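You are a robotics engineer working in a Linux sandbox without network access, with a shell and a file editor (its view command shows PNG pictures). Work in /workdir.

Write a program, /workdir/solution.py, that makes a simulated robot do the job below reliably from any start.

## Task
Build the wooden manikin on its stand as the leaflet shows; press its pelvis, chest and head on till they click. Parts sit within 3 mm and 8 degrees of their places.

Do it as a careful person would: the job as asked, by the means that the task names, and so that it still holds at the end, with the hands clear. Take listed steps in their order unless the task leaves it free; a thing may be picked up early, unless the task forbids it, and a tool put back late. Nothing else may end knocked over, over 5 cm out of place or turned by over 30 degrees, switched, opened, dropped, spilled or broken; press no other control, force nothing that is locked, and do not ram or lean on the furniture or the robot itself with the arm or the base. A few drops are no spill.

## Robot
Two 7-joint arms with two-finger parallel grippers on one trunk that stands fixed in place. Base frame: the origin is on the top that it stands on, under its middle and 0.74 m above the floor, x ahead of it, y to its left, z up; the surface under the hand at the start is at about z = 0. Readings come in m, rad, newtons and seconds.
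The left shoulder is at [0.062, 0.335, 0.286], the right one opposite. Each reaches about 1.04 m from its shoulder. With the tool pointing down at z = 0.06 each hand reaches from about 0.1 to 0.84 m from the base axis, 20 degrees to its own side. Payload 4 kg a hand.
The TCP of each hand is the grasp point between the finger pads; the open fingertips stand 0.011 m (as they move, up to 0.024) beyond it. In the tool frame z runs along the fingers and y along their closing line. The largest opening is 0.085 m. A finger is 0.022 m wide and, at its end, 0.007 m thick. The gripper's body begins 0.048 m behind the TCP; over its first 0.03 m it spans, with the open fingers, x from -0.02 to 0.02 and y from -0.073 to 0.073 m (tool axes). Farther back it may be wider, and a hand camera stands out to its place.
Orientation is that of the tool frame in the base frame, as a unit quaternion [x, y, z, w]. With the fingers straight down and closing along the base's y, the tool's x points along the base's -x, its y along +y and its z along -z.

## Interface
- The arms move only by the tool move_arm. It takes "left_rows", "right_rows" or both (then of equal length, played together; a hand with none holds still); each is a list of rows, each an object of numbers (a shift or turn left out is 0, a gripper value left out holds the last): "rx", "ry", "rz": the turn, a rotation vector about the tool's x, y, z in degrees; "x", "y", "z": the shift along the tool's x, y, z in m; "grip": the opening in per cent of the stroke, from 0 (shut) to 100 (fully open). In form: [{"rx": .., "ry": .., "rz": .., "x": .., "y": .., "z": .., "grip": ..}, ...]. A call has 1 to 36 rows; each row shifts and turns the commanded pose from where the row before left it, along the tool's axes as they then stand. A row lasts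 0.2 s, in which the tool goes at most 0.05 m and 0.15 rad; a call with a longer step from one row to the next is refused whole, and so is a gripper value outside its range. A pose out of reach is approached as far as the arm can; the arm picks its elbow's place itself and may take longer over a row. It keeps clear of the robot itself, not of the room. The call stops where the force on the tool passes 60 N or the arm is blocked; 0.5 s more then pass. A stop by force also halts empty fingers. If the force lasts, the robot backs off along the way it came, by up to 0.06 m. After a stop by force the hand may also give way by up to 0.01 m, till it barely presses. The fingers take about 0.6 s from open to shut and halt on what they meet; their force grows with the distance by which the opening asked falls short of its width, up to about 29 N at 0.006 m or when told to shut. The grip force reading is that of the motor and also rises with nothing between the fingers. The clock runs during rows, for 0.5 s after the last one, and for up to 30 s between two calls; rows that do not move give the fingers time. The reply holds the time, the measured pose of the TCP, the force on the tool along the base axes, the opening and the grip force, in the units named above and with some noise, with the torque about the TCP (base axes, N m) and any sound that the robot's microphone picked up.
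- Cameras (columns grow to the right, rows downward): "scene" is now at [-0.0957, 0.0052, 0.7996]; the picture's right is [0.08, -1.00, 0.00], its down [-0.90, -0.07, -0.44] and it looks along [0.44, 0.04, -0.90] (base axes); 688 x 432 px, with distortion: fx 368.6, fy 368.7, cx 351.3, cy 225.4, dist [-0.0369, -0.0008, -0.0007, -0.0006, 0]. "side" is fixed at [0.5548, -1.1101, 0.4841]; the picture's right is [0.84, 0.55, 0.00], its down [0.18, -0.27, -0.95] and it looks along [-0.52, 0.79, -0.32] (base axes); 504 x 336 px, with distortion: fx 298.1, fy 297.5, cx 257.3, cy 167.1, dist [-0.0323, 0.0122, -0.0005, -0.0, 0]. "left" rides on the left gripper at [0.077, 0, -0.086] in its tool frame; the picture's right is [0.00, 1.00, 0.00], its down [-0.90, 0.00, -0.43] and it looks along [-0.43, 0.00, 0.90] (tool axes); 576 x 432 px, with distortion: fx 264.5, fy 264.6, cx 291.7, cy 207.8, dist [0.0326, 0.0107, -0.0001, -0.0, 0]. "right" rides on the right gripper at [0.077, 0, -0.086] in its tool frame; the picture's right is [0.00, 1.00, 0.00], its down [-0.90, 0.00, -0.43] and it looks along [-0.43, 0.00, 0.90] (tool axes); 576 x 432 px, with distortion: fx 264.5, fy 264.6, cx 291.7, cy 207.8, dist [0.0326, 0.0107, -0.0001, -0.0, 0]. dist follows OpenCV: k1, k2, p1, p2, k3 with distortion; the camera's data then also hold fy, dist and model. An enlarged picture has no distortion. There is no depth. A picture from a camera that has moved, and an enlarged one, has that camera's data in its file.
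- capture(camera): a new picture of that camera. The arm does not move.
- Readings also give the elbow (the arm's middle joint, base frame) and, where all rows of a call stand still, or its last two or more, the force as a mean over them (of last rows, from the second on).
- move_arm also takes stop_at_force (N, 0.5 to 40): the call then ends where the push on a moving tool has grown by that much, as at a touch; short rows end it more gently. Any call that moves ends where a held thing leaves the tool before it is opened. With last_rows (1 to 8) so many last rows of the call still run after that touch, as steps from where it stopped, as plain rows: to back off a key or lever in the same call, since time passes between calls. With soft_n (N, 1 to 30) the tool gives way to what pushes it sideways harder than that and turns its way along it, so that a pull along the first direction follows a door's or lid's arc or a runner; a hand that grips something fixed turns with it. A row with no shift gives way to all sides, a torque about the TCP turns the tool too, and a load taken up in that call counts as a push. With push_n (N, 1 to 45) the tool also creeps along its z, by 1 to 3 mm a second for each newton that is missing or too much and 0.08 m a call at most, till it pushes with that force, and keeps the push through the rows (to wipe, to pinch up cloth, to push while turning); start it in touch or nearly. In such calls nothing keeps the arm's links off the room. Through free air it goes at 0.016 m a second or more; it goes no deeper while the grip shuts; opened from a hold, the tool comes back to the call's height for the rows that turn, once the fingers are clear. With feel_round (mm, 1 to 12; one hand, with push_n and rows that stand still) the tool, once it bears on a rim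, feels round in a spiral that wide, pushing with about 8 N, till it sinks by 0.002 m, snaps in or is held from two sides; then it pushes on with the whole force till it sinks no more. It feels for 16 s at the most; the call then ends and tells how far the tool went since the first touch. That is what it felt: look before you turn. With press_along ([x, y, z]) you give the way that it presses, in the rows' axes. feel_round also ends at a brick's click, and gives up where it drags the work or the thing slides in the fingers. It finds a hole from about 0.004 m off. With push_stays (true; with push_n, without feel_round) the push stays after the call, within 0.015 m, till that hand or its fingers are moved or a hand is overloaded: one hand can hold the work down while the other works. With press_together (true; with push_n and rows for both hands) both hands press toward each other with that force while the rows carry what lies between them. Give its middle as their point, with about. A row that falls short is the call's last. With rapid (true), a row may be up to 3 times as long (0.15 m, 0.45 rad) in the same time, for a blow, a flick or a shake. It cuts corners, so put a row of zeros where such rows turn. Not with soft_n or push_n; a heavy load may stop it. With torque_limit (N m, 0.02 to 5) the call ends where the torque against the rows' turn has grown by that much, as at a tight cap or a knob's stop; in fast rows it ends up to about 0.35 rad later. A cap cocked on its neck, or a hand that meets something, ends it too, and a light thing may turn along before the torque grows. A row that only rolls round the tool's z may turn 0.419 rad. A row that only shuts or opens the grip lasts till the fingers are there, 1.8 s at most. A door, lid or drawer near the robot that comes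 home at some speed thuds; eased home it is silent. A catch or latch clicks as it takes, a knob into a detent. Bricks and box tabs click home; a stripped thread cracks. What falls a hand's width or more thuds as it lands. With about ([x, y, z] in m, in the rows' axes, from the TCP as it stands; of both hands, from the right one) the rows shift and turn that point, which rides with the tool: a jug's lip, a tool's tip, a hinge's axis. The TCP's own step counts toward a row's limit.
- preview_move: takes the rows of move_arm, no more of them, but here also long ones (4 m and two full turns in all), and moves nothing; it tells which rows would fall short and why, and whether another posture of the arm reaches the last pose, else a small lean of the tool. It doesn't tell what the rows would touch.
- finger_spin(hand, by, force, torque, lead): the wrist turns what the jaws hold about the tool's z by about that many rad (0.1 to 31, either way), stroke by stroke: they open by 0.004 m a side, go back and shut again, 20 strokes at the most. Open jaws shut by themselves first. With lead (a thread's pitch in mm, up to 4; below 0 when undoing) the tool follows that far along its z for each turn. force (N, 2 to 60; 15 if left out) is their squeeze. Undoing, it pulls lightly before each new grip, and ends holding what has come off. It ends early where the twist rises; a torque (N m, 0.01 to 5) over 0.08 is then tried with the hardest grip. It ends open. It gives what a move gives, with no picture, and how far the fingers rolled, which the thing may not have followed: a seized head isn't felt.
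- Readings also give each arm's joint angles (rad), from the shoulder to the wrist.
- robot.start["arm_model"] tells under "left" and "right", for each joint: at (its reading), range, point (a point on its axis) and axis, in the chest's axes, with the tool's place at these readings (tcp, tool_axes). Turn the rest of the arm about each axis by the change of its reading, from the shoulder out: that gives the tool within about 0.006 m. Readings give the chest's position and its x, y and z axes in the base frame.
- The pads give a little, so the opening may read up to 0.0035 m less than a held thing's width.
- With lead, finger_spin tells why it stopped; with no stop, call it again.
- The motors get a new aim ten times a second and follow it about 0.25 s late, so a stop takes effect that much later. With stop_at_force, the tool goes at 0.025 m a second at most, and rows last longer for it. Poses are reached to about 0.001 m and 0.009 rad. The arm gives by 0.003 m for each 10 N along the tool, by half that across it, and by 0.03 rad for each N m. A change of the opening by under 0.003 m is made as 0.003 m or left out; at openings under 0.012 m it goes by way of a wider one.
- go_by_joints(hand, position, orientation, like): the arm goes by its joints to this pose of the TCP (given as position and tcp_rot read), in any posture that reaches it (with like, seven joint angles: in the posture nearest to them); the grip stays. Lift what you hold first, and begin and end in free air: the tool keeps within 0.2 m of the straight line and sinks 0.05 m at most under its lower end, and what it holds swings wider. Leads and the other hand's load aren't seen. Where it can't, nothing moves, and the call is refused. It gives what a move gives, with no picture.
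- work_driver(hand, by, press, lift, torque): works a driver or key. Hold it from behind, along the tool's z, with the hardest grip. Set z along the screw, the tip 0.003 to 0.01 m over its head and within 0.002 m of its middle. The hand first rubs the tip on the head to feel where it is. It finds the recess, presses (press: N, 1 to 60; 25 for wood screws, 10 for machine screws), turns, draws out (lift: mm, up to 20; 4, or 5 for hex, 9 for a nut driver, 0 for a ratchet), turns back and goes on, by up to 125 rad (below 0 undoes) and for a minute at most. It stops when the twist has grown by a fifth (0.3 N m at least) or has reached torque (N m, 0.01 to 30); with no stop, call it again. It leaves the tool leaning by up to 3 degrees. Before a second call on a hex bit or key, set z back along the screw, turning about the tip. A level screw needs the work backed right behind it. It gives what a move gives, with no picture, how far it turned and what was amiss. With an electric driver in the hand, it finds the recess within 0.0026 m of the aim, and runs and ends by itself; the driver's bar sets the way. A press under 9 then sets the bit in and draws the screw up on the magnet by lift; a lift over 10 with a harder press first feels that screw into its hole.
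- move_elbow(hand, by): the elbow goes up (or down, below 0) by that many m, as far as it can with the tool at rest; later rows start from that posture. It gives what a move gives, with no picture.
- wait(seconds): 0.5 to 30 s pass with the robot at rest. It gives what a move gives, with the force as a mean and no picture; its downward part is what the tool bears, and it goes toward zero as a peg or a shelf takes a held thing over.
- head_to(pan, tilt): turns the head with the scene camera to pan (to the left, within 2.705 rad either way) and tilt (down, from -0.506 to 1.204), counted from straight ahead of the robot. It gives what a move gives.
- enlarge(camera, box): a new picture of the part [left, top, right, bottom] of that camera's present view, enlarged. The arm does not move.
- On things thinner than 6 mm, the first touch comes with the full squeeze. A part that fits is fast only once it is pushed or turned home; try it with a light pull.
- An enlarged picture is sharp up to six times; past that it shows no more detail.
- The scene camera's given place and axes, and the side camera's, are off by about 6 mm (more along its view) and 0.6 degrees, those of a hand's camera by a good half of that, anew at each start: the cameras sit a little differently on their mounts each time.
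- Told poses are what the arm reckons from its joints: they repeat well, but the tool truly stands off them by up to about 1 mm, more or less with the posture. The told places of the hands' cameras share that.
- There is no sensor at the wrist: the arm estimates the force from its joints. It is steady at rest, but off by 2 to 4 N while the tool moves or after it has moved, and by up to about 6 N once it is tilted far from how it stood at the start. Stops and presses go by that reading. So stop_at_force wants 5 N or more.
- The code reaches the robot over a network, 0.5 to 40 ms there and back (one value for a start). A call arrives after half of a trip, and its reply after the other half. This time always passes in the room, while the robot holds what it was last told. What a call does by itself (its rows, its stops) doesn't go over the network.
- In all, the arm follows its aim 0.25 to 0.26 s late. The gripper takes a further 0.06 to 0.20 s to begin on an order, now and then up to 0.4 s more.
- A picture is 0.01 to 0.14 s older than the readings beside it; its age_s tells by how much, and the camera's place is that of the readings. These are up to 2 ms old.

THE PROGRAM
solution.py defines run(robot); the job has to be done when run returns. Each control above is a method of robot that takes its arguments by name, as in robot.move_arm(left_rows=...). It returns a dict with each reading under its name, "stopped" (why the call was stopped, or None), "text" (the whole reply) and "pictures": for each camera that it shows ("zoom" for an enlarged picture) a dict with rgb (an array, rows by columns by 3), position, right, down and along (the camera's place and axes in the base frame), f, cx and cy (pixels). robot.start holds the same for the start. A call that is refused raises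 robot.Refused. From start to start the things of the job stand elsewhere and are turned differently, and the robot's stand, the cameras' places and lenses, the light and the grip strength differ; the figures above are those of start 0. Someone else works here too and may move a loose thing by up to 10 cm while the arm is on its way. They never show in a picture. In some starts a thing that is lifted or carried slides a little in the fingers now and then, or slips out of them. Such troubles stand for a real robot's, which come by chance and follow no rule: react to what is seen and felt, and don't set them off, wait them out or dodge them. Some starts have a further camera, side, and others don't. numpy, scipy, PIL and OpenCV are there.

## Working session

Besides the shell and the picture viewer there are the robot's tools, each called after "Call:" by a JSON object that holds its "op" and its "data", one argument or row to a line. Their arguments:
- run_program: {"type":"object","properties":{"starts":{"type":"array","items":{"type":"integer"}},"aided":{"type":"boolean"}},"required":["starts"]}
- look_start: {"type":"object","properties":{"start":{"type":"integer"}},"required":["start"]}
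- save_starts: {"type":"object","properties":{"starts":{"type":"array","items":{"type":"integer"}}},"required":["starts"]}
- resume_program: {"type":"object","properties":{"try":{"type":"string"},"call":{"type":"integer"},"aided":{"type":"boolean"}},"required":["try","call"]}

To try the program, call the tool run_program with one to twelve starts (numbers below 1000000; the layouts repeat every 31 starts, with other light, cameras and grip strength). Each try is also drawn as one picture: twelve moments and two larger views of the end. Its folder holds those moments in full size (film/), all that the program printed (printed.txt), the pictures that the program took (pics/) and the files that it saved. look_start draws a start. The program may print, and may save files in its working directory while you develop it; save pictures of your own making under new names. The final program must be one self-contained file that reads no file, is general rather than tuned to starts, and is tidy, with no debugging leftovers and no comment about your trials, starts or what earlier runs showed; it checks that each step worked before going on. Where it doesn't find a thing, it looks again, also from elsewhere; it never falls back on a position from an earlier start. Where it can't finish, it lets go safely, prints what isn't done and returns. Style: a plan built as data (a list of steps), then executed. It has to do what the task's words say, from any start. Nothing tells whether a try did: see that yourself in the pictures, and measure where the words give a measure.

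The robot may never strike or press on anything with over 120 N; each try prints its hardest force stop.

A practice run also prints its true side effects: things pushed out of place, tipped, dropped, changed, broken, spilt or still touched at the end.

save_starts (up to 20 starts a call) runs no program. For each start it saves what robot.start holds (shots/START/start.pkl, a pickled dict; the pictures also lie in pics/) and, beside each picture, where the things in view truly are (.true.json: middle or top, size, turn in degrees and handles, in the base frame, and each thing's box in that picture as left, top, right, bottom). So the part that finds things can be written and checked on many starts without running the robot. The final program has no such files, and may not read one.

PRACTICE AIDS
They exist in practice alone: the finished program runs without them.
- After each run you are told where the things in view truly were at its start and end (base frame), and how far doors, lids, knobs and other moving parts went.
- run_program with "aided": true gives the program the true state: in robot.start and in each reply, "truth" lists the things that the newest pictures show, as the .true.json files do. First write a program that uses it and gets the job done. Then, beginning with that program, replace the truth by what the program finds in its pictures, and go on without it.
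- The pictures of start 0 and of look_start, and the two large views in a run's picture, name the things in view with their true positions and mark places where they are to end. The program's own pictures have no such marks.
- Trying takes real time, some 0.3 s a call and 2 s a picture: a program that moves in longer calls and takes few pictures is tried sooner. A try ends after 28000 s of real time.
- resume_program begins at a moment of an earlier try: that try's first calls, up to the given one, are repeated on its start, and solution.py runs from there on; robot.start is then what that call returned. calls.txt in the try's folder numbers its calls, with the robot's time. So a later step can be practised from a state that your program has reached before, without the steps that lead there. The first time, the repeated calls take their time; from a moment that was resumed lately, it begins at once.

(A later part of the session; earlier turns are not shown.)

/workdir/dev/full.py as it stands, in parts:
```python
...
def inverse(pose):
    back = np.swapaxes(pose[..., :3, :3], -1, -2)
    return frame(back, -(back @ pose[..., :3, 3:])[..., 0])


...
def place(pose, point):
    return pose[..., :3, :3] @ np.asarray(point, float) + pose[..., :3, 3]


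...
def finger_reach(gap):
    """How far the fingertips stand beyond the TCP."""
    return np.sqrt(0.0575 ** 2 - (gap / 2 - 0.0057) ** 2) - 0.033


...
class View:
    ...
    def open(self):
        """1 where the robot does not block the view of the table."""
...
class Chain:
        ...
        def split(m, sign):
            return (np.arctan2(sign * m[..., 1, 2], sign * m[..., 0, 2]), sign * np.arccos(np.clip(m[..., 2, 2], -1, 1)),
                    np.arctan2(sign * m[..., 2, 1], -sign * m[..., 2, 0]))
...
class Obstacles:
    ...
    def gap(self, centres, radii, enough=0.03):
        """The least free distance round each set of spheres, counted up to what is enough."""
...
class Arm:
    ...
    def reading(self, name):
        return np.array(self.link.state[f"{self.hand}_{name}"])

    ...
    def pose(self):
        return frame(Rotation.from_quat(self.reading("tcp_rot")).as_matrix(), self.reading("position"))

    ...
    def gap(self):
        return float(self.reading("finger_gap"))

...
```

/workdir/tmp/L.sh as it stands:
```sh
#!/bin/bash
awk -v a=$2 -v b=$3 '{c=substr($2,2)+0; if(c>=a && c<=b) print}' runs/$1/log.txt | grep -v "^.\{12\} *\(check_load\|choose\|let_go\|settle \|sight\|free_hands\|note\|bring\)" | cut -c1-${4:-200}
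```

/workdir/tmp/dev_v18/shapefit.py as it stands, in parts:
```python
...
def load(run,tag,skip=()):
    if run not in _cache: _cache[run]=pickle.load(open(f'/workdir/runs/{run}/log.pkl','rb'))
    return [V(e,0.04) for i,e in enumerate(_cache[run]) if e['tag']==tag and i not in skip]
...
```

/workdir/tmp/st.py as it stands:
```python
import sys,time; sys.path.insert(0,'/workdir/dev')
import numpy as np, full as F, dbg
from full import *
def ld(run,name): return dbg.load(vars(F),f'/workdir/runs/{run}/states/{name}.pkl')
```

View /workdir/runs/027_start22/film.png

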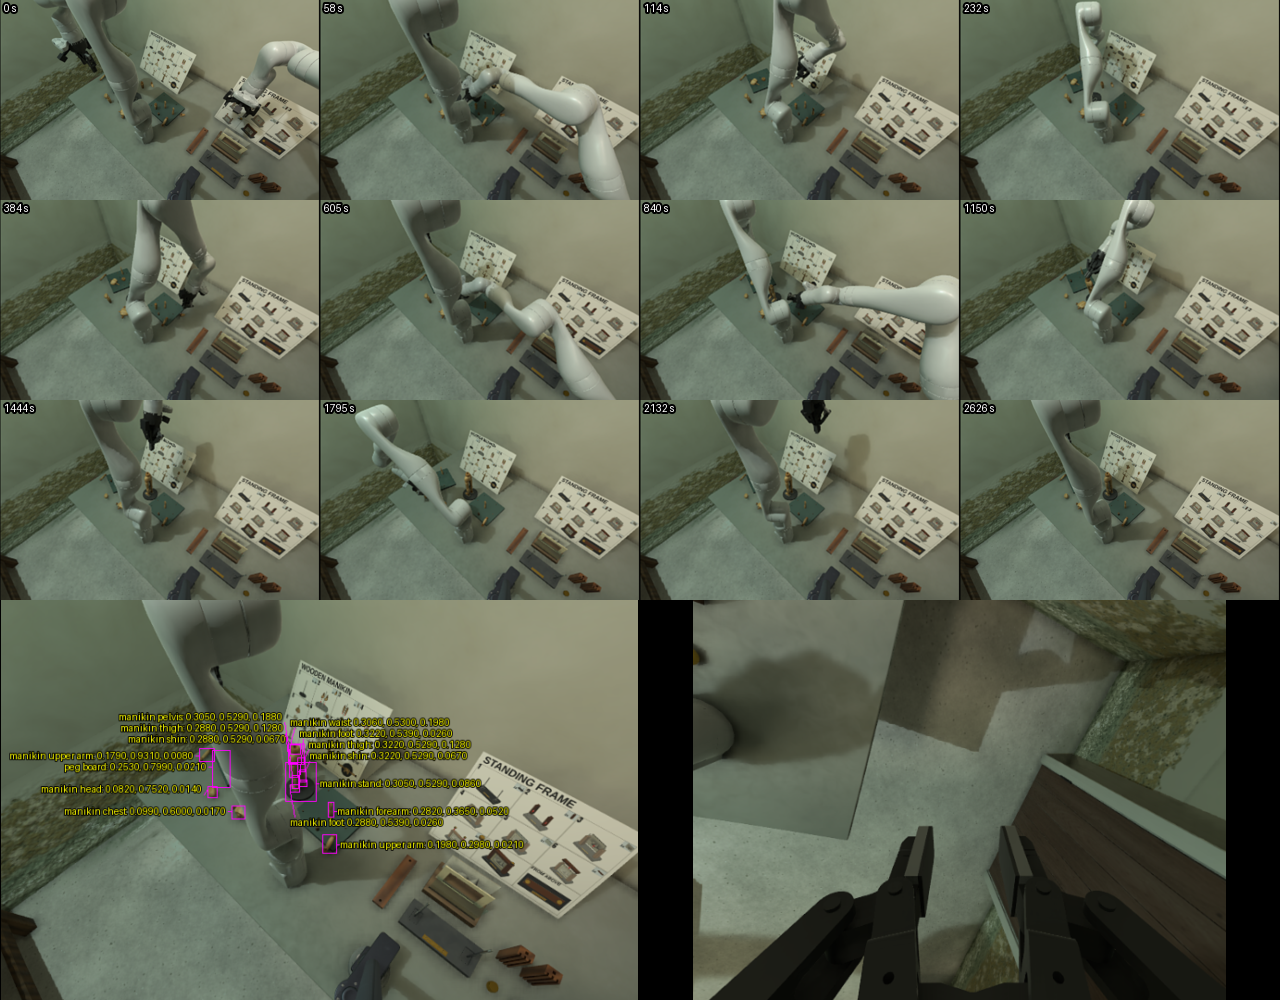

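```bash
cd /workdir; tmp/L.sh 027_start22 670 810 260; python - <<'E'
import pickle,numpy as np
d=pickle.load(open('/workdir/runs/027_start22/sv1.pkl','rb')); print(d['stand'])
E
ls runs/027_start22/states
```

```text
  762 c671     settled in 1 miss [-0.04 -0.04 -0.34] rot [0.16 0.05 0.01] exact [201.59 586.41 248.83]
  763 c672       > move_arm left {'stop_at_force': 6} None [] pos [200.4 585.6 242.5] F [ 1.1  1.7 -0.4]
  763 c674     fit83 measure waist d[ 0.   0.1 -0. ] r[-0.1  0.1  0.2] 40-0/45,44-9/54 a0.86 | pelvis d[ 0.1 -0.6 -0.1] r[ 0.  -0.1 -0.1] 97-2/101,153-3/169 a0.96 doubt 0.434
  764 c675     height_left 25.7 exact [201.31 586.38 242.4 ]
  766 c676       > move_arm left {'stop_at_force': 6} None [] pos [199.8 585.8 217.5] F [ 1.5  0.7 -0.4]
  767 c678     fit84 measure waist d[ 0.1  0.  -0.1] r[0.1 0.1 0.1] 27-0/29,19-5/25 a0.83 | pelvis d[-0.2 -0.5 -0. ] r[ 0.1 -0.  -0.1] 79-0/81,84-21/122 a0.86 doubt 0.445
  767 c679     height_left 0.5 exact [201.19 586.31 217.23]
  773 c687   check_seat put on the waist 
  773 c687    fit85 locate waist d[-0.1 -0.5  0.3] r[-0.8 -0.  -0.5] 80-0/80,77-0/77 a0.96 | pelvis d[ 0.  -0.5  1. ] r[-0.1  0.2  0.2] 72-0/73,110-1/124 a0.96 doubt 0.382
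  773 c687  put put on the chest
  774 c687   pick G(left chest@[ 76.94 548.12  16.58] w49.9 gap54.9 cost2.8 z[ 0.29 -0.27 -0.92] rise19)
  778 c695    fit86 pick chest d[-0.3  0.4  0.7] r[-1.1  0.9  0.1] 352-2/364,278-0/280 a0.99 
  778 c697      > move_arm left {'stop_at_force': 8} None [] pos [ 89.  531.3  28.7] F [ 0.6 -0.4  0. ]
  782 c704     fit87 fit_load chest d[0.2 0.3 0.1] r[-0.3 -0.2  0.2] 185-1/198 a0.96 
  782 c704   seat left put on the chest 
  788 c708      fit88 fit_load chest d[-0.1  0.2 -0. ] r[0.2 0.5 0.1] 113-39/196 a0.73 
  789 c709    thread left put on the chest 
  798 c709      NOVIEW right
  801 c710      fit89 measure chest d[-0.1  0.2  0.2] r[0.1 0.5 0.8] 90-46/182 a0.65 | pelvis d[ 0.4 -0.9 -0.4] r[ 0.4 -0.2 -0.8] 46-3/118 a0.85 doubt 1.310
  802 c710      fit90 fit_load chest d[ 0.   0.1 -0.1] r[-0.6 -0.6 -0.4] 86-46/180 a0.64 
  803 c710      fit91 fit_load ALT7/27 chest d[0.6 0.1 0.5] r[-2.5 -3.3 -1.4] 92-34/179 a0.71 
  803 c710      fit92 measure chest d[-0.2  0.3  0.7] r[ 0.2 -0.1  0.9] 93-33/180 a0.72 | pelvis d[ 0.4 -1.  -0.4] r[ 0.4 -0.2 -0.8] 46-3/118 a0.85 doubt 1.277
  813 c713        > REFUSED go_by_joints go_by_joints was refused: it found no way there; nothing moved {'hand': '', 'position': array([0.23, 0.38, 0.82]), 'orientation': array([-0.56,  0.29,  0.23,  0.74]), 'like': array([ 1.06,  0.32, -0.37,  1.05, -0.85,  0
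  815 c716        > REFUSED go_by_joints go_by_joints was refused: it found no way there; nothing moved {'hand': '', 'position': array([0.13, 0.52, 0.38]), 'orientation': array([-0.07,  0.82,  0.45,  0.35]), 'like': array([ 1.58,  0.86, -0.33,  0.99, -1.56, -0
  816 c718        > REFUSED go_by_joints go_by_joints was refused: it found no way there; nothing moved {'hand': '', 'position': array([0.13, 0.52, 0.38]), 'orientation': array([-0.07,  0.82,  0.45,  0.35]), 'like': array([ 1.58,  0.86, -0.33,  0.99, -1.56, -0
  817 c720        > REFUSED go_by_joints go_by_joints was refused: it found no way there; nothing moved {'hand': '', 'position': array([0.13, 0.52, 0.38]), 'orientation': array([-0.07,  0.82,  0.45,  0.35]), 'like': array([ 1.58,  0.86, -0.33,  0.99, -1.56, -0
  817 c722        > REFUSED go_by_joints go_by_joints was refused: it found no way there; nothing moved {'hand': '', 'position': array([0.13, 0.52, 0.38]), 'orientation': array([-0.07,  0.82,  0.45,  0.35]), 'like': array([ 1.58,  0.86, -0.33,  0.99, -1.56, -0
  818 c725        > REFUSED go_by_joints go_by_joints was refused: it found no way there; nothing moved {'hand': '', 'position': array([0.13, 0.52, 0.38]), 'orientation': array([-0.07,  0.82,  0.45,  0.35]), 'like': array([ 1.58,  0.86, -0.33,  0.99, -1.56, -0
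  819 c728        > REFUSED go_by_joints go_by_joints was refused: it found no way there; nothing moved {'hand': '', 'position': array([0.13, 0.52, 0.38]), 'orientation': array([-0.07,  0.82,  0.45,  0.35]), 'like': array([ 1.58,  0.86, -0.33,  0.99, -1.56, -0
  820 c731        > REFUSED go_by_joints go_by_joints was refused: it found no way there; nothing moved {'hand': '', 'position': array([0.13, 0.52, 0.38]), 'orientation': array([-0.07,  0.82,  0.45,  0.35]), 'like': array([ 1.58,  0.86, -0.33,  0.99, -1.56, -0
  822 c734        > REFUSED go_by_joints go_by_joints was refused: it found no way there; nothing moved {'hand': '', 'position': array([0.13, 0.52, 0.38]), 'orientation': array([-0.07,  0.82,  0.45,  0.35]), 'like': array([ 1.58,  0.86, -0.33,  0.99, -1.56, -0
  827 c735      NOVIEW right
  829 c736      fit93 measure chest d[-0.2  0.2  0.5] r[0.2 0.6 0.9] 79-48/175 a0.61 | pelvis d[ 0.5 -1.  -0.2] r[ 0.5 -0.2 -0.8] 47-1/121 a0.88 doubt 1.323
  830 c736      fit94 fit_load chest d[-0.2  0.1  0.1] r[-0.7 -0.5 -0.6] 76-48/172 a0.60 
  830 c736      fit95 measure chest d[-0.4  0.2  0.3] r[0.1 0.4 0.9] 78-49/174 a0.60 | pelvis d[ 0.5 -1.  -0.2] r[ 0.5 -0.2 -0.8] 47-1/121 a0.88 doubt 1.330
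  836 c740      fit96 measure chest d[-0.7  0.7  0.7] r[-0.2 -0.1  0.2] 267-10/281,95-44/184 a0.86 | pelvis d[ 1.9 -0.4 -0.2] r[ 0.3  0.1 -0.4] 84-5/91,46-2/117 a0.91 doubt 0.406
  844 c740      NOVIEW right
  846 c741      fit97 measure chest d[-0.7  0.7  0.7] r[-0.2 -0.1  0.2] 267-10/281,92-45/183 a0.86 | pelvis d[ 1.8 -0.5 -0.2] r[ 0.4  0.1 -0.4] 84-5/91,48-0/117 a0.93 doubt 0.408
  854 c741      NOVIEW right
  856 c742      fit98 measure chest d[-0.7  0.7  0.8] r[-0.2 -0.1  0.2] 268-9/281,91-44/182 a0.86 | pelvis d[ 1.8 -0.4 -0.2] r[ 0.3  0.1 -0.4] 84-5/91,44-0/117 a0.92 doubt 0.408
  869 c776     settled in 15 miss [ 0.13 -0.06 -0.43] rot [ 0.03 -0.    0.03] exact [216.89 590.5  237.09]
  870 c777       > move_arm left {'stop_at_force': 6} stopped in row 2 (left hand): the held thing left the tool; the commanded pose is now the measured one ['heard: thud'] pos [215.6 590.2 231.2] F [0.8 1.7 2.4]
  870 c777     !! Trouble the chest has left the fingers
  870 c777  PRINT Trouble at 'put on the chest': the chest has left the fingers.
  870 c777  recover
  875 c778      > go_by_joints right {'hand': 'right'} None ['heard: thud'] pos [ 92.3 513.9 603.8] F [ 1.2 -1.9 -1.8]
  886 c785   review
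  889 c786      > go_by_joints left {'hand': 'left'} stopped (left hand): the held thing left the tool; the commanded pose is now the measured one [] pos [350.5 528.8 262.4] F [ 0.   1.8 -0.4]
  889 c786    !! Trouble the left arm was stopped on its way: stopped (left hand): the held thing left the tool; the commanded pose is now the measured one
  889 c786  PRINT Trouble at 'put on the chest': the left arm was stopped on its way: stopped (left hand): the held thing left the tool; the commanded pose is now the measured one.
  889 c786  recover
  889 c786   review
  890 c788    fit99 locate foot d[0. 0. 0.] r[0. 0. 0.] 0-66/66 a0.08 | stand d[0. 0. 0.] r[0. 0. 0.] 0-38/38 a0.12 doubt 1.222
  891 c788    fit100 locate foot d[0. 0. 0.] r[0. 0. 0.] 0-30/30 a0.14 | stand d[0. 0. 0.] r[0. 0. 0.] 0-38/38 a0.12 doubt 1.222
  891 c788    fit101 locate shin d[0. 0. 0.] r[0. 0. 0.] 0-44/44 a0.11 | foot d[0. 0. 0.] r[0. 0. 0.] 0-66/66 a0.08 doubt 1.250
  891 c788    fit102 locate shin d[0. 0. 0.] r[0. 0. 0.] 0-36/43 a0.12 | foot d[0. 0. 0.] r[0. 0. 0.] 0-30/30 a0.14 doubt 1.249
  891 c788    fit103 locate thigh d[ 0.   0.  -0.1] r[-0.   0.1  0. ] 1-41/45 a0.13 | shin d[0. 0. 0.] r[0. 0. 0.] 0-43/43 a0.11 doubt 1.429
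  891 c788    fit104 locate thigh d[0. 0. 0.] r[0. 0. 0.] 0-45/46 a0.11 | shin d[0. 0. 0.] r[0. 0. 0.] 0-36/43 a0.12 doubt 1.431
  891 c788    fit105 locate pelvis d[ 0.3  0.2 -0.9] r[-0.3  0.2 -0.4] 3-91/98 a0.08 | thigh d[-0. -0. -0.] r[-0.  0.  0.] 2-38/43 a0.15 | thigh d[0. 0. 0.] r[0. 0. 0.] 0-44/45 a0.11 doubt 1.465
  891 c788    fit106 locate waist d[0. 0. 0.] r[0. 0. 0.] 0-54/54 a0.09 | pelvis d[ 0.1  0.  -0.1] r[-0.   0.  -0.1] 1-94/100 a0.07 doubt 1.286
  891 c788    fit107 locate chest d[0. 0. 0.] r[0. 0. 0.] 0-227/227 a0.03 | pelvis d[ 0.1  0.  -0.1] r[-0.   0.  -0.1] 1-68/74 a0.09 doubt 1.370
  897 c793    fit108 locate foot d[0. 0. 0.] r[0. 0. 0.] 0-66/66,0-68/68 a0.04 | stand d[0. 0. 0.] r[0. 0. 0.] 0-38/38,0-40/40 a0.07 doubt 1.222
  897 c793    fit109 locate foot d[0. 0. 0.] r[0. 0. 0.] 0-30/30,0-39/39 a0.07 | stand d[0. 0. 0.] r[0. 0. 0.] 0-38/38,0-40/40 a0.07 doubt 1.222
  897 c793    fit110 locate shin d[0. 0. 0.] r[0. 0. 0.] 0-44/44,0-44/50 a0.06 | foot d[0. 0. 0.] r[0. 0. 0.] 0-66/66,0-68/68 a0.04 doubt 1.250
  897 c793    fit111 locate shin d[0. 0. 0.] r[0. 0. 0.] 0-36/43,0-39/46 a0.07 | foot d[0. 0. 0.] r[0. 0. 0.] 0-30/30,0-39/39 a0.07 doubt 1.249
  898 c793    fit112 locate thigh d[ 0.4 -0.1 -0.2] r[0.1 0.2 0. ] 2-38/43,2-51/54 a0.10 | shin d[0. 0. 0.] r[0. 0. 0.] 0-44/44,0-44/50 a0.06 doubt 1.405
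  898 c793    fit113 locate thigh d[0. 0. 0.] r[0. 0. 0.] 0-45/46,0-49/49 a0.06 | shin d[0. 0. 0.] r[0. 0. 0.] 0-36/43,0-39/46 a0.07 doubt 1.431
  898 c793    fit114 locate pelvis d[ 0.3  0.2 -0.8] r[-0.3  0.2 -0.4] 2-93/99,0-86/86 a0.04 | thigh d[ 0.2 -0.4 -0.1] r[ 0.1 -0.1  0. ] 2-38/43,2-50/53 a0.10 | thigh d[0. 0. 0.] r[0. 0. 0.] 0-44/45,0-47/47 a0.06 doubt 1.317
  898 c793    fit115 locate waist d[0. 0. 0.] r[0. 0. 0.] 0-54/54,0-48/48 a0.05 | pelvis d[ 0.1  0.  -0.1] r[-0.   0.  -0.1] 1-94/100,0-88/88 a0.04 doubt 1.286
  898 c793    fit116 locate chest d[0. 0. 0.] r[0. 0. 0.] 0-227/227,0-145/145 a0.02 | pelvis d[ 0.1  0.  -0.1] r[-0.   0.  -0.1] 1-68/74,0-63/63 a0.05 doubt 1.370
  905 c799    fit117 locate foot d[0. 0. 0.] r[0. 0. 0.] 0-66/66,0-68/68,0-59/59 a0.03 | stand d[0. 0. 0.] r[0. 0. 0.] 0-38/38,0-40/40,0-46/46 a0.04 doubt 1.222
  905 c799    fit118 locate foot d[0. 0. 0.] r[0. 0. 0.] 0-30/30,0-39/39,0-61/61 a0.04 | stand d[0. 0. 0.] r[0. 0. 0.] 0-38/38,0-40/40,0-46/46 a0.04 doubt 1.222
  905 c799    fit119 locate shin d[0. 0. 0.] r[0. 0. 0.] 0-44/44,0-44/50,0-52/71 a0.04 | foot d[0. 0. 0.] r[0. 0. 0.] 0-66/66,0-68/68,0-59/59 a0.03 doubt 1.250
  905 c799    fit120 locate shin d[0. 0. 0.] r[0. 0. 0.] 0-36/43,0-39/46,0-74/74 a0.04 | foot d[0. 0. 0.] r[0. 0. 0.] 0-30/30,0-39/39,0-61/61 a0.04 doubt 1.249
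  905 c799    fit121 locate thigh d[ 0.4  0.1 -0.2] r[-0.2  0.3 -0. ] 2-37/42,2-51/54,7-59/74 a0.10 | shin d[0. 0. 0.] r[0. 0. 0.] 0-44/44,0-43/49,0-53/72 a0.04 doubt 1.397
  905 c799    fit122 locate thigh d[0. 0. 0.] r[0. 0. 0.] 0-45/46,0-49/49,0-78/78 a0.03 | shin d[0. 0. 0.] r[0. 0. 0.] 0-36/43,0-39/46,0-74/74 a0.04 doubt 1.431
  906 c799    fit123 locate pelvis d[ 0.5  0.9 -1.1] r[-1.   0.3 -0.3] 3-92/99,0-86/86,4-78/84 a0.05 | thigh d[ 0.2 -0.2 -0. ] r[ 0.  -0.1 -0. ] 2-38/43,2-50/53,7-59/74 a0.10 | thigh d[0. 0. 0.] r[0. 0. 0.] 0-44/45,0-47/47,0-74/74 a0.03 doubt 1.030
  906 c799    fit124 locate waist d[0. 0. 0.] r[0. 0. 0.] 0-53/53,0-49/49,0-38/38 a0.04 | pelvis d[ 0.   0.8 -0.3] r[-0.1 -0.  -0.1] 1-95/100,0-87/87,4-81/87 a0.04 doubt 1.115
  906 c799    fit125 locate chest d[ 0.1  1.1 -1.8] r[-1.4  0.1 -0.1] 0-219/219,0-143/143,4-218/225 a0.02 | pelvis d[0.6 1.3 0. ] r[-0.1  0.1 -0.1] 2-67/73,0-64/64,7-64/71 a0.07 doubt 1.138
  913 c804    fit126 locate foot d[0. 0. 0.] r[0. 0. 0.] 0-66/66,0-68/68,0-59/59,0-83/83 a0.02 | stand d[0. 0. 0.] r[0. 0. 0.] 0-38/38,0-40/40,0-46/46,0-69/69 a0.03 doubt 1.222
  913 c804    fit127 locate foot d[0. 0. 0.] r[0. 0. 0.] 0-30/30,0-39/39,0-61/61,0-54/54 a0.03 | stand d[0. 0. 0.] r[0. 0. 0.] 0-38/38,0-40/40,0-46/46,0-69/69 a0.03 doubt 1.222
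  913 c804    fit128 locate shin d[0. 0. 0.] r[0. 0. 0.] 0-44/44,0-44/50,0-52/71,0-49/49 a0.03 | foot d[0. 0. 0.] r[0. 0. 0.] 0-66/66,0-68/68,0-59/59,0-83/83 a0.02 doubt 1.250
  914 c804    fit129 locate shin d[0. 0. 0.] r[0. 0. 0.] 0-36/43,0-39/46,0-74/74,0-38/38 a0.03 | foot d[0. 0. 0.] r[0. 0. 0.] 0-30/30,0-39/39,0-61/61,0-54/54 a0.03 doubt 1.249
  914 c804    fit130 locate thigh d[ 0.4  0.1 -0.2] r[-0.2  0.3 -0. ] 2-37/42,2-51/54,7-59/74,0-44/47 a0.08 | shin d[0. 0. 0.] r[0. 0. 0.] 0-44/44,0-43/49,0-53/72,0-49/49 a0.03 doubt 1.397
  914 c804    fit131 locate thigh d[0. 0. 0.] r[0. 0. 0.] 0-45/46,0-49/49,0-78/78,0-31/36 a0.03 | shin d[0. 0. 0.] r[0. 0. 0.] 0-36/43,0-39/46,0-74/74,0-38/38 a0.03 doubt 1.431
  914 c804    fit132 locate pelvis d[-0.9  0.8 -0.9] r[-0.8 -1.5 -0. ] 1-93/99,0-88/88,4-79/85,5-85/96 a0.04 | thigh d[ 0.3 -0.2 -0. ] r[ 0.  0. -0.] 2-37/43,2-50/53,7-58/73,0-45/47 a0.08 | thigh d[0. 0. 0.] r[0. 0. 0.] 0-44/45,0-47/47,0-75/75,0-30/35 a0.03 do
  914 c804    fit133 locate waist d[0. 0. 0.] r[0. 0. 0.] 0-54/54,0-49/49,0-40/40,0-52/52 a0.03 | pelvis d[-0.3  0.9 -0.6] r[-0.1 -0.3  0. ] 0-94/97,0-88/88,4-80/86,1-89/96 a0.03 doubt 1.007
  914 c804    fit134 locate chest d[-0.3  0.9 -0.9] r[-0.5 -0.2 -1.5] 0-227/227,0-142/142,4-218/227,12-148/207 a0.03 | pelvis d[ 0.1  0.5 -0.2] r[-0.   0.  -0.1] 1-69/74,0-63/63,4-65/71,0-75/79 a0.04 doubt 1.145
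  915 c804    reopen put on the left foot
  915 c804    reopen put on the right foot
  915 c804    reopen put on the left shin
  915 c804    reopen put on the right shin
  915 c804    reopen put on the left thigh
  915 c804    reopen put on the right thigh
  915 c804    reopen put on the pelvis
  915 c804    reopen put on the waist
  915 c804   survey 
[[ 0.0039312   0.99999227  0.          0.19923112]
 [-0.99999227  0.0039312   0.          0.58941771]
 [ 0.          0.          1.          0.01      ]
 [ 0.          0.          0.          1.        ]]
s1009.pkl
s1080.pkl
s1150.pkl
s1219.pkl
s1290.pkl
s188.pkl
s202.pkl
s230.pkl
s338.pkl
s389.pkl
s448.pkl
s507.pkl
s557.pkl
s625.pkl
s633.pkl
s687.pkl
s69.pkl
s777.pkl
s786.pkl
s857.pkl
s939.pkl
t1009.pkl
t1080.pkl
t1150.pkl
t1219.pkl
t1290.pkl
t202.pkl
t777.pkl
t786.pkl
t857.pkl
t939.pkl
w661.pkl
w709.pkl
w735.pkl
w740.pkl
w741.pkl
```

```bash
cd /workdir/tmp; python - <<'E'
from st import *
for s in ('t777','t786'):
    b=ld('027_start22',s); a=b.room.arms[0]; print(s,a.gap,a.reading('grip_force'),a.load)
E
cat > drops.py <<'E'
import sys,glob,re,collections
tot=collections.Counter(); lost=collections.Counter()
for d in sorted(sum((glob.glob(f'/workdir/runs/{r}*') for r in sys.argv[1:]),[])):
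    L=open(d+'/log.txt').read().split('\n') if glob.glob(d+'/log.txt') else []
    cur=None; ev=[]
    for l in L:
        m=re.search(r'c(\d+) +pick G\((\w+) ([a-z ]+)@(\[.*?\]) w([\d.]+) gap[\d.]+ cost([\d.]+)',l)
        if m: cur=m; key=(m[3],round(float(m[5])/5)*5); tot[key]+=1; slid=''
        if 'SLID' in l and cur: slid+=' '+l.split('SLID')[1][-50:]
        if 'PRINT' in l and ('left the' in l or 'did not close' in l) and cur:
            c=int(re.search(r'c(\d+)',l)[1]); lost[key+('close' if 'close' in l else 'left',)]+=1
            print(d[-11:],cur[1],'+%d'%(c-int(cur[1])),cur[2],cur[3],'w',cur[5],'cost',cur[6],'|',re.sub(r'.*\': ','',l)[:62],slid); cur=None
for k in sorted(tot): print(k,tot[k],'left',lost[k+('left',)],'close',lost[k+('close',)])
E
python drops.py 023 024 026 027
```

```text
t777 0.0377 1.5 Body(kind=<full.Kind object at 0x7f0e8b30cef0>, pose=array([[ 0.  , -0.49, -0.87,  0.01],
       [-1.  ,  0.02, -0.01,  0.  ],
       [ 0.03,  0.87, -0.49,  0.02],
       [ 0.  ,  0.  ,  0.  ,  1.  ]]))
t786 0.0 34.4 None
023_start11 28 +21 right upper arm w 72.7 cost 8.0 | the right arm was stopped on its way: stopped (right hand): th 
024_start11 28 +22 right upper arm w 72.7 cost 8.0 | the right arm was stopped on its way: stopped (right hand): th 
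026_start17 433 +26 left pelvis w 57.8 cost 2.4 | the left arm was stopped on its way: stopped (left hand): the    pelvis [ -3.66   3.21 -10.32] [-5.2  -0.67  3.82]
026_start17 889 +16 right upper arm w 16.1 cost 6.1 | the right hand was stopped: stopped in row 3 (right hand): the 
026_start19 125 +14 right foot w 5.7 cost 3.0 | the fingers did not close on the foot. 
027_start19 526 +16 left pelvis w 57.8 cost 4.2 | the left arm was stopped on its way: stopped (left hand): the  
027_start19 805 +12 left chest w 48.6 cost 1.8 | the left hand was stopped: stopped in row 3 (left hand): the h 
027_start19 846 +12 left chest w 49.0 cost 3.1 | the left hand was stopped: stopped in row 3 (left hand): the h 
027_start19 887 +20 left chest w 49.0 cost 4.2 | the left hand was stopped: stopped in row 5 (left hand): the h 
027_start22 188 +14 left foot w 5.9 cost 3.0 | the fingers did not close on the foot. 
027_start22 687 +90 left chest w 49.9 cost 2.8 | the chest has left the fingers. 
027_start24 77 +18 right foot w 5.9 cost 2.7 | the right arm was stopped on its way: stopped (right hand): th 
027_start24 868 +15 left forearm w 14.4 cost 0.6 | the left hand was stopped: stopped in row 1 (left hand): the h 
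027_start25 275 +16 left shin w 20.0 cost 1.1 | the left arm was stopped on its way: stopped (left hand): the  
027_start26 346 +13 left thigh w 23.5 cost 1.6 | the left hand was stopped: stopped in row 4 (left hand): the h 
027_start26 585 +16 left waist w 30.4 cost 2.2 | the left arm was stopped on its way: stopped (left hand): the  
027_start26 928 +21 right upper arm w 16.1 cost 4.7 | the right hand was stopped: stopped in row 3 (right hand): the 
027_start26 1179 +16 left forearm w 14.9 cost 0.8 | the left arm was stopped on its way: stopped (left hand): the  
027_start30 77 +19 right foot w 5.8 cost 6.8 | the right arm was stopped on its way: stopped (right hand): th 
027_start30 580 +17 right chest w 49.0 cost 2.6 | the right hand was stopped: stopped in row 1 (right hand): the 
027_start30 635 +16 right chest w 49.0 cost 2.7 | the right hand was stopped: stopped in row 4 (right hand): the 
('chest', 45) 2 left 0 close 0
('chest', 50) 23 left 6 close 0
('chest', 70) 1 left 0 close 0
('foot', 5) 33 left 2 close 2
('foot', 10) 10 left 0 close 0
('forearm', 15) 35 left 2 close 0
('head', 30) 14 left 0 close 0
('pelvis', 5) 3 left 0 close 0
('pelvis', 60) 20 left 2 close 0
('pelvis', 70) 1 left 0 close 0
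('shin', 20) 31 left 1 close 0
('thigh', 25) 32 left 1 close 0
('upper arm', 15) 37 left 2 close 0
('upper arm', 75) 4 left 2 close 0
('waist', 30) 16 left 1 close 0
```

```bash
cd /workdir/tmp; python - <<'E'
from st import *
np.set_printoptions(precision=2,suppress=True,linewidth=200)
for r,s in (('027_start19','t817'),('027_start19','t858'),('027_start19','t907'),('027_start22','t777'),('027_start30','t597'),('027_start30','t651')):
    b=ld(r,s)
    for a in b.room.arms:
        if a.load is not None:
            T=inverse(a.load.pose); tip=place(T,(0,0,finger_reach(0.049)))
            print(r,s,'tip in part',tip*1e3,'tool z',T[:3,2],'tool y',T[:3,1],'part up',(a.pose@a.load.pose)[2,:3],'gap',a.gap)
E
grep -h "pick G(.* chest\|SLID chest\|fit_load chest" ../runs/02[3467]*/log.txt | cut -c1-150 | head -120
```

```text
027_start19 t817 tip in part [0.08 0.92 2.28] tool z [ 0.   0.8 -0.6] tool y [-1. -0. -0.] part up [-0.04 -0.99  0.12] gap 0.0
027_start19 t858 tip in part [0.2  1.69 2.6 ] tool z [ 0.01  0.79 -0.62] tool y [-1.    0.01 -0.01] part up [ 0.05 -0.99  0.12] gap 0.0017
027_start19 t907 tip in part [0.46 9.24 9.48] tool z [ 0.03  1.   -0.03] tool y [ 1.   -0.03  0.  ] part up [ 0.07 -0.99  0.12] gap 0.0005
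027_start22 t777 tip in part [0.13 3.76 4.83] tool z [ 0.03  0.87 -0.49] tool y [-1.    0.02 -0.01] part up [0. 0. 1.] gap 0.0377
027_start30 t597 tip in part [-0.11  7.5   7.9 ] tool z [-0.02  0.98 -0.19] tool y [-1.   -0.02 -0.  ] part up [ 0.05 -0.99  0.12] gap 0.0224
027_start30 t651 tip in part [-0.11  4.75  5.48] tool z [-0.02  0.94 -0.34] tool y [ 1.    0.02 -0.  ] part up [-0.11 -0.99  0.12] gap 0.0275
  411 c568   pick G(left chest@[ 241.44 -192.     29.59] w50.3 gap55.3 cost1.5 z[ 0.28  0.16 -0.95] rise19)
  418 c584     fit70 fit_load chest d[-0.1  0.  -0.5] r[ 0.6 -0.5 -0. ] 260-67/331 a0.78 
  422 c588      fit71 fit_load chest d[ 0.1 -0.1 -0.3] r[-0.   0.6 -0. ] 259-46/312 a0.84 
  508 c636   pick G(right chest@[267.85 189.87  15.91] w49.0 gap54.0 cost5.0 z[ 0.05  0.12 -0.99] rise8)
  518 c654     fit91 fit_load chest d[ 0.1  0.1 -0.3] r[0.5 0.2 0.1] 343-1/359 a0.98 
  520 c657      fit92 fit_load chest d[ 0.1  0.  -0.1] r[0.1 0.1 0. ] 341-4/360 a0.97 
  524 c664   pick G(left chest@[411.11 303.46  16.94] w50.3 gap55.3 cost2.4 z[-0.1  -0.42 -0.9 ] rise19)
  532 c682     fit95 fit_load chest d[-0.1  0.6  0.1] r[-0.9 -0.7  0.6] 188-0/197 a0.97 
  535 c685      fit96 fit_load chest d[ 0.1  0.3 -0.1] r[-0.8  0.8 -0.6] 97-50/200 a0.65 
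  376 c504   pick G(left chest@[ 126.6  -132.98   17.48] w48.6 gap57.6 cost3.4 z[ 0.13 -0.47 -0.87] rise19)
  383 c520     fit66 fit_load chest d[-0.  -0.1 -0. ] r[ 0.4 -0.5  0.3] 168-2/175 a0.96 
  390 c527      fit67 fit_load chest d[ 0.1 -0.  -0.1] r[-0.4  0.5 -0.3] 101-52/175 a0.65 
  391 c532   pick G(left chest@[368.13 -66.23  18.58] w50.3 gap59.3 cost4.0 z[ 0.18  0.45 -0.87] rise19)
  401 c550     fit73 fit_load chest d[0.1 0.1 0.2] r[0.3 0.  0.5] 190-1/191 a0.97 
  404 c553      fit74 fit_load chest d[-0.   0.1 -0.1] r[ 0.  -0.  -0.1] 177-36/216 a0.81 
  525 c593   pick G(left chest@[114.23 -69.69  15.23] w50.8 gap55.8 cost4.5 z[ 0.07  0.15 -0.99] rise8)
  531 c608     fit71 fit_load chest d[ 0.1  0.1 -0.6] r[ 0.8  0.4 -0.1] 188-0/193 a0.97 
  534 c611      fit72 fit_load chest d[-0.   0.1 -0.1] r[-0.   0.1 -0. ] 183-5/192 a0.94 
  537 c618   pick G(left chest@[ 254.75 -198.24   16.78] w50.3 gap55.3 cost2.4 z[-0.37  0.18 -0.91] rise19)
  543 c634     fit75 fit_load chest d[0.1 0.  0.2] r[-0.6 -0.9 -0.3] 194-20/218 a0.88 
  547 c637      fit76 fit_load chest d[-0.   0.1  0. ] r[-0.1  1.  -0.2] 144-48/216 a0.74 
  843 c754   pick G(left chest@[157.92 113.38  17.68] w48.3 gap53.3 cost3.9 z[-0.06  0.31 -0.95] rise8)
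  853 c769     fit103 fit_load chest d[ 0.3  0.1 -0.9] r[0.2 2.2 0.7] 351-21/388 a0.93 
  855 c772      fit104 fit_load chest d[-0.  -0.1  0.1] r[0.2 0.  0.1] 378-0/397 a0.98 
  890 c805   pick G(left chest@[419.19 254.03  15.08] w48.6 gap53.6 cost1.8 z[ 0.29  0.4  -0.87] rise19)
  943 c846   pick G(left chest@[410.35 239.66  15.65] w49.0 gap54.0 cost3.1 z[ 0.36  0.38 -0.85] rise19)
  997 c887   pick G(left chest@[396.74 229.9   16.33] w49.0 gap58.0 cost4.2 z[-0.1   0.03 -0.99] rise8)
 1008 c903     fit134 fit_load chest d[ 0.1 -0.1  0. ] r[0.6 0.2 0.2] 347-15/366 a0.94 
 1009 c906      fit135 fit_load chest d[ 0.  -0.1  0. ] r[ 0.1 -0.1  0. ] 351-6/363 a0.97 
 1045 c935   pick G(left chest@[386.12 127.36  16.06] w47.1 gap56.1 cost1.8 z[ 0.22  0.44 -0.87] rise19)
 1055 c951     fit145 fit_load chest d[-2.9 -0.1  0.7] r[ 0.6  2.5 -0.1] 146-7/165 a0.92 
 1061 c956     fit146 fit_load chest d[-3.3 -0.1  0.5] r[ 0.7  3.  -0.1] 147-5/163,207-0/209 a0.97 
 1061 c956    SLID chest [-2.11 -1.7  -1.97] [ 0.67  3.01 -0.06]
 1066 c959      fit147 fit_load chest d[-0.3 -0.1  0.1] r[0.2 0.8 0. ] 79-48/159 a0.61 
  774 c687   pick G(left chest@[ 76.94 548.12  16.58] w49.9 gap54.9 cost2.8 z[ 0.29 -0.27 -0.92] rise19)
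  782 c704     fit87 fit_load chest d[0.2 0.3 0.1] r[-0.3 -0.2  0.2] 185-1/198 a0.96 
  788 c708      fit88 fit_load chest d[-0.1  0.2 -0. ] r[0.2 0.5 0.1] 113-39/196 a0.73 
  802 c710      fit90 fit_load chest d[ 0.   0.1 -0.1] r[-0.6 -0.6 -0.4] 86-46/180 a0.64 
  830 c736      fit94 fit_load chest d[-0.2  0.1  0.1] r[-0.7 -0.5 -0.6] 76-48/172 a0.60 
  618 c647   pick G(left chest@[380.8  295.58  29.66] w48.6 gap57.6 cost2.0 z[-0.26 -0.5  -0.83] rise19)
  626 c663     fit82 fit_load chest d[ 0.5  0.1 -0.1] r[ 0.5 -0.8 -0.2] 126-2/149 a0.94 
  631 c666      fit83 fit_load chest d[ 0.2 -0.1 -0.1] r[ 0.  -0.8 -0. ] 63-25/150 a0.69 
  617 c627   pick G(left chest@[ 366.49 -233.98   29.69] w49.5 gap54.5 cost1.7 z[ 0.04 -0.38 -0.92] rise19)
  630 c645     fit85 fit_load chest d[ 0.3  0.1 -0.5] r[ 1.2 -0.1 -0. ] 138-3/152 a0.94 
  634 c649      fit86 fit_load chest d[-0.4  0.2  0.4] r[-0.6  1.2 -0.6] 76-31/153 a0.69 
  579 c623   pick G(left chest@[308.36 184.96  16.49] w49.5 gap54.5 cost2.1 z[-0.4  -0.27 -0.87] rise19)
  589 c638     fit78 fit_load chest d[ 0.4 -0.1 -0.3] r[ 0.7  0.2 -0.8] 253-12/313 a0.94 
  595 c641      fit79 fit_load chest d[ 0.2  0.1 -0.1] r[ 0.1 -0.2  0.1] 244-36/281 a0.86 
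  713 c703   pick G(left chest@[363.28 169.56  19.55] w49.9 gap54.9 cost3.3 z[-0.46  0.54 -0.7 ] rise19)
  722 c720     fit95 fit_load chest d[0.3 0.1 0.1] r[ 0.2 -0.5  0.3] 213-0/221 a0.97 
  727 c724      fit96 fit_load chest d[-1.6  0.2 -0.3] r[ 0.8 -0.3  0.2] 140-45/202 a0.74 
  727 c724     SLID chest [-0.7  -0.2   1.41] [ 0.82 -0.25  0.22]
  509 c569   pick G(left chest@[347.49 262.24  29.31] w49.0 gap54.0 cost5.9 z[ 0.08 -0.02 -1.  ] rise8)
  519 c585     fit73 fit_load chest d[ 0.1 -0.1 -0.4] r[-0.4  1.2  0.4] 181-0/184 a0.97 
  523 c588      fit74 fit_load chest d[-0.2  0.  -0.1] r[-0.3 -0.7 -0. ] 195-1/199 a0.97 
  534 c595   pick G(left chest@[420.07 383.97  16.88] w50.3 gap55.3 cost3.3 z[-0.01 -0.09 -1.  ] rise8)
  545 c610     fit77 fit_load chest d[-0.2  0.   0.2] r[ 0.7 -0.1  0. ] 327-1/339 a0.98 
  550 c613      fit78 fit_load chest d[-0.  -0.   0.1] r[-0.1 -0.   0. ] 317-20/341 a0.93 
  553 c620   pick G(left chest@[413.24 306.94  16.53] w48.6 gap53.6 cost2.3 z[ 0.24  0.5  -0.83] rise19)
  565 c636     fit81 fit_load chest d[0.2 0.  0.5] r[ 0.6 -0.1  0.1] 177-1/180 a0.96 
  571 c639      fit82 fit_load chest d[0.2 0.  0. ] r[ 0.3 -0.2  0.3] 100-33/179 a0.73 
  528 c550   pick G(left chest@[393.4 -58.5  25.7] w47.1 gap52.1 cost2.2 z[ 0.06  0.02 -1.  ] rise19)
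  541 c569     fit70 fit_load chest d[-0.1 -0.  -0.3] r[-0.5 -0.1 -0.1] 228-84/313 a0.72 
  545 c572      fit71 fit_load chest d[ 0.  0. -0.] r[-0.  -0.3 -0. ] 250-51/303 a0.82 
  560 c601   pick G(left chest@[ 330.61 -175.72   29.57] w49.0 gap54.0 cost1.8 z[-0.39 -0.01 -0.92] rise19)
  570 c617     fit78 fit_load chest d[0.  0.  0.1] r[-0.1  0.3  0. ] 171-0/187 a0.97 
  576 c620      fit79 fit_load chest d[ 0.   0.  -0.2] r[0.9 0.7 0.5] 90-50/201 a0.63 
  573 c580   pick G(right chest@[ 91.56 113.17  14.97] w49.0 gap54.0 cost2.6 z[-0.01  0.08 -1.  ] rise8)
  635 c635   pick G(right chest@[ 98.82 161.27  17.08] w49.0 gap54.0 cost2.7 z[ 0.15  0.21 -0.97] rise8)
  704 c682   pick G(right chest@[113.16 234.86  16.51] w71.7 gap76.7 cost9.4 z[-0.39  0.08 -0.92] rise8)
  721 c700     fit93 fit_load chest d[ 0.3 -0.4 -0. ] r[ 0.   0.1 -0.6] 341-12/367 a0.95 
  729 c704      fit94 fit_load chest d[-0.  -0.1 -0.1] r[-0.3  0.4 -0.2] 368-2/377 a0.98 
  733 c711   pick G(left chest@[375.33 294.24  16.61] w48.6 gap53.6 cost1.6 z[-0.04  0.34 -0.94] rise19)
  747 c729     fit97 fit_load chest d[-0.  -0.1  0.3] r[-0.  -0.2 -0.2] 158-0/163 a0.96 
  752 c732      fit98 fit_load chest d[ 0.1 -0.  -0.1] r[ 0.3 -0.2  0.1] 112-33/163 a0.75 
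```

```bash
cd /workdir; tmp/L.sh 026_start19 125 172 200 | grep -v locate; tmp/L.sh 027_start22 188 232 200 | grep -v locate; grep -h "pick G(.* chest" runs/0[01]*/log.txt runs/02[0-2]*/log.txt | grep -o " w[0-9.]*" | sort | uniq -c | tr '\n' ' '; python tmp/drops.py 01 020 021 022 | grep -i "chest"
```

```text
  176 c125    fit4 set_down foot d[ 0.2  0.2 -0.1] r[-0.   0.5  0. ] 118-0/118,117-0/117 a0.98 
  177 c125   pick G(right foot@[387.68 190.58  16.27] w5.7 gap10.7 cost3.0 z[-0.11  0.46 -0.88] rise14)
  185 c135    fit5 pick foot d[-0.4 -1.   0.2] r[ 0.   0.4 -0.4] 129-2/131,131-3/134 a0.96 
  186 c137      > move_arm right {'stop_at_force': 8} None [] pos [398.6 174.3  44.8] F [ 1.9 -1.  -0.6]
  186 c139    !! Trouble the fingers did not close on the foot
  186 c139  PRINT Trouble at 'put on the left foot': the fingers did not close on the foot.
  186 c139  recover
  187 c140   review
  187 c140   survey 
  325 c188   check_seat put on the left foot 
  325 c188  put put on the right foot
  327 c188   pick G(left foot@[318.08 244.91  16.33] w5.9 gap10.9 cost3.0 z[-0.12  0.07 -0.99] rise8)
  335 c198    fit18 pick foot d[-0.8  0.5  0.8] r[ 0.2 -0.4  1. ] 127-0/127,128-0/128 a0.98 
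  335 c200      > move_arm left {'stop_at_force': 8} None [] pos [311.  250.5  48.3] F [0.9 0.9 1. ]
  336 c202    !! Trouble the fingers did not close on the foot
  336 c202  PRINT Trouble at 'put on the right foot': the fingers did not close on the foot.
  336 c202  recover
  336 c203   review
  338 c206   survey 
  378 c230   found 13 of 13 views 16 []
  378 c230  put put on the right foot
  380 c230   pick G(left foot@[318.44 168.69  16.54] w5.8 gap10.8 cost4.9 z[-0.28 -0.16 -0.94] rise8)
      1  w47.1       4  w47.9       8  w48.6       2  w49.0       6  w49.5       2  w5.9       1  w50.1       1  w50.2       4  w50.3       1  w50.8       1  w71.3       1  w8.0 020_start14 540 +13 left chest w 48.6 cost 2.0 | the left arm was stopped on its way: stopped (left hand): the  
('chest', 5) 2 left 0 close 0
('chest', 10) 1 left 0 close 0
('chest', 45) 1 left 0 close 0
('chest', 50) 27 left 1 close 0
('chest', 70) 1 left 0 close 0
```

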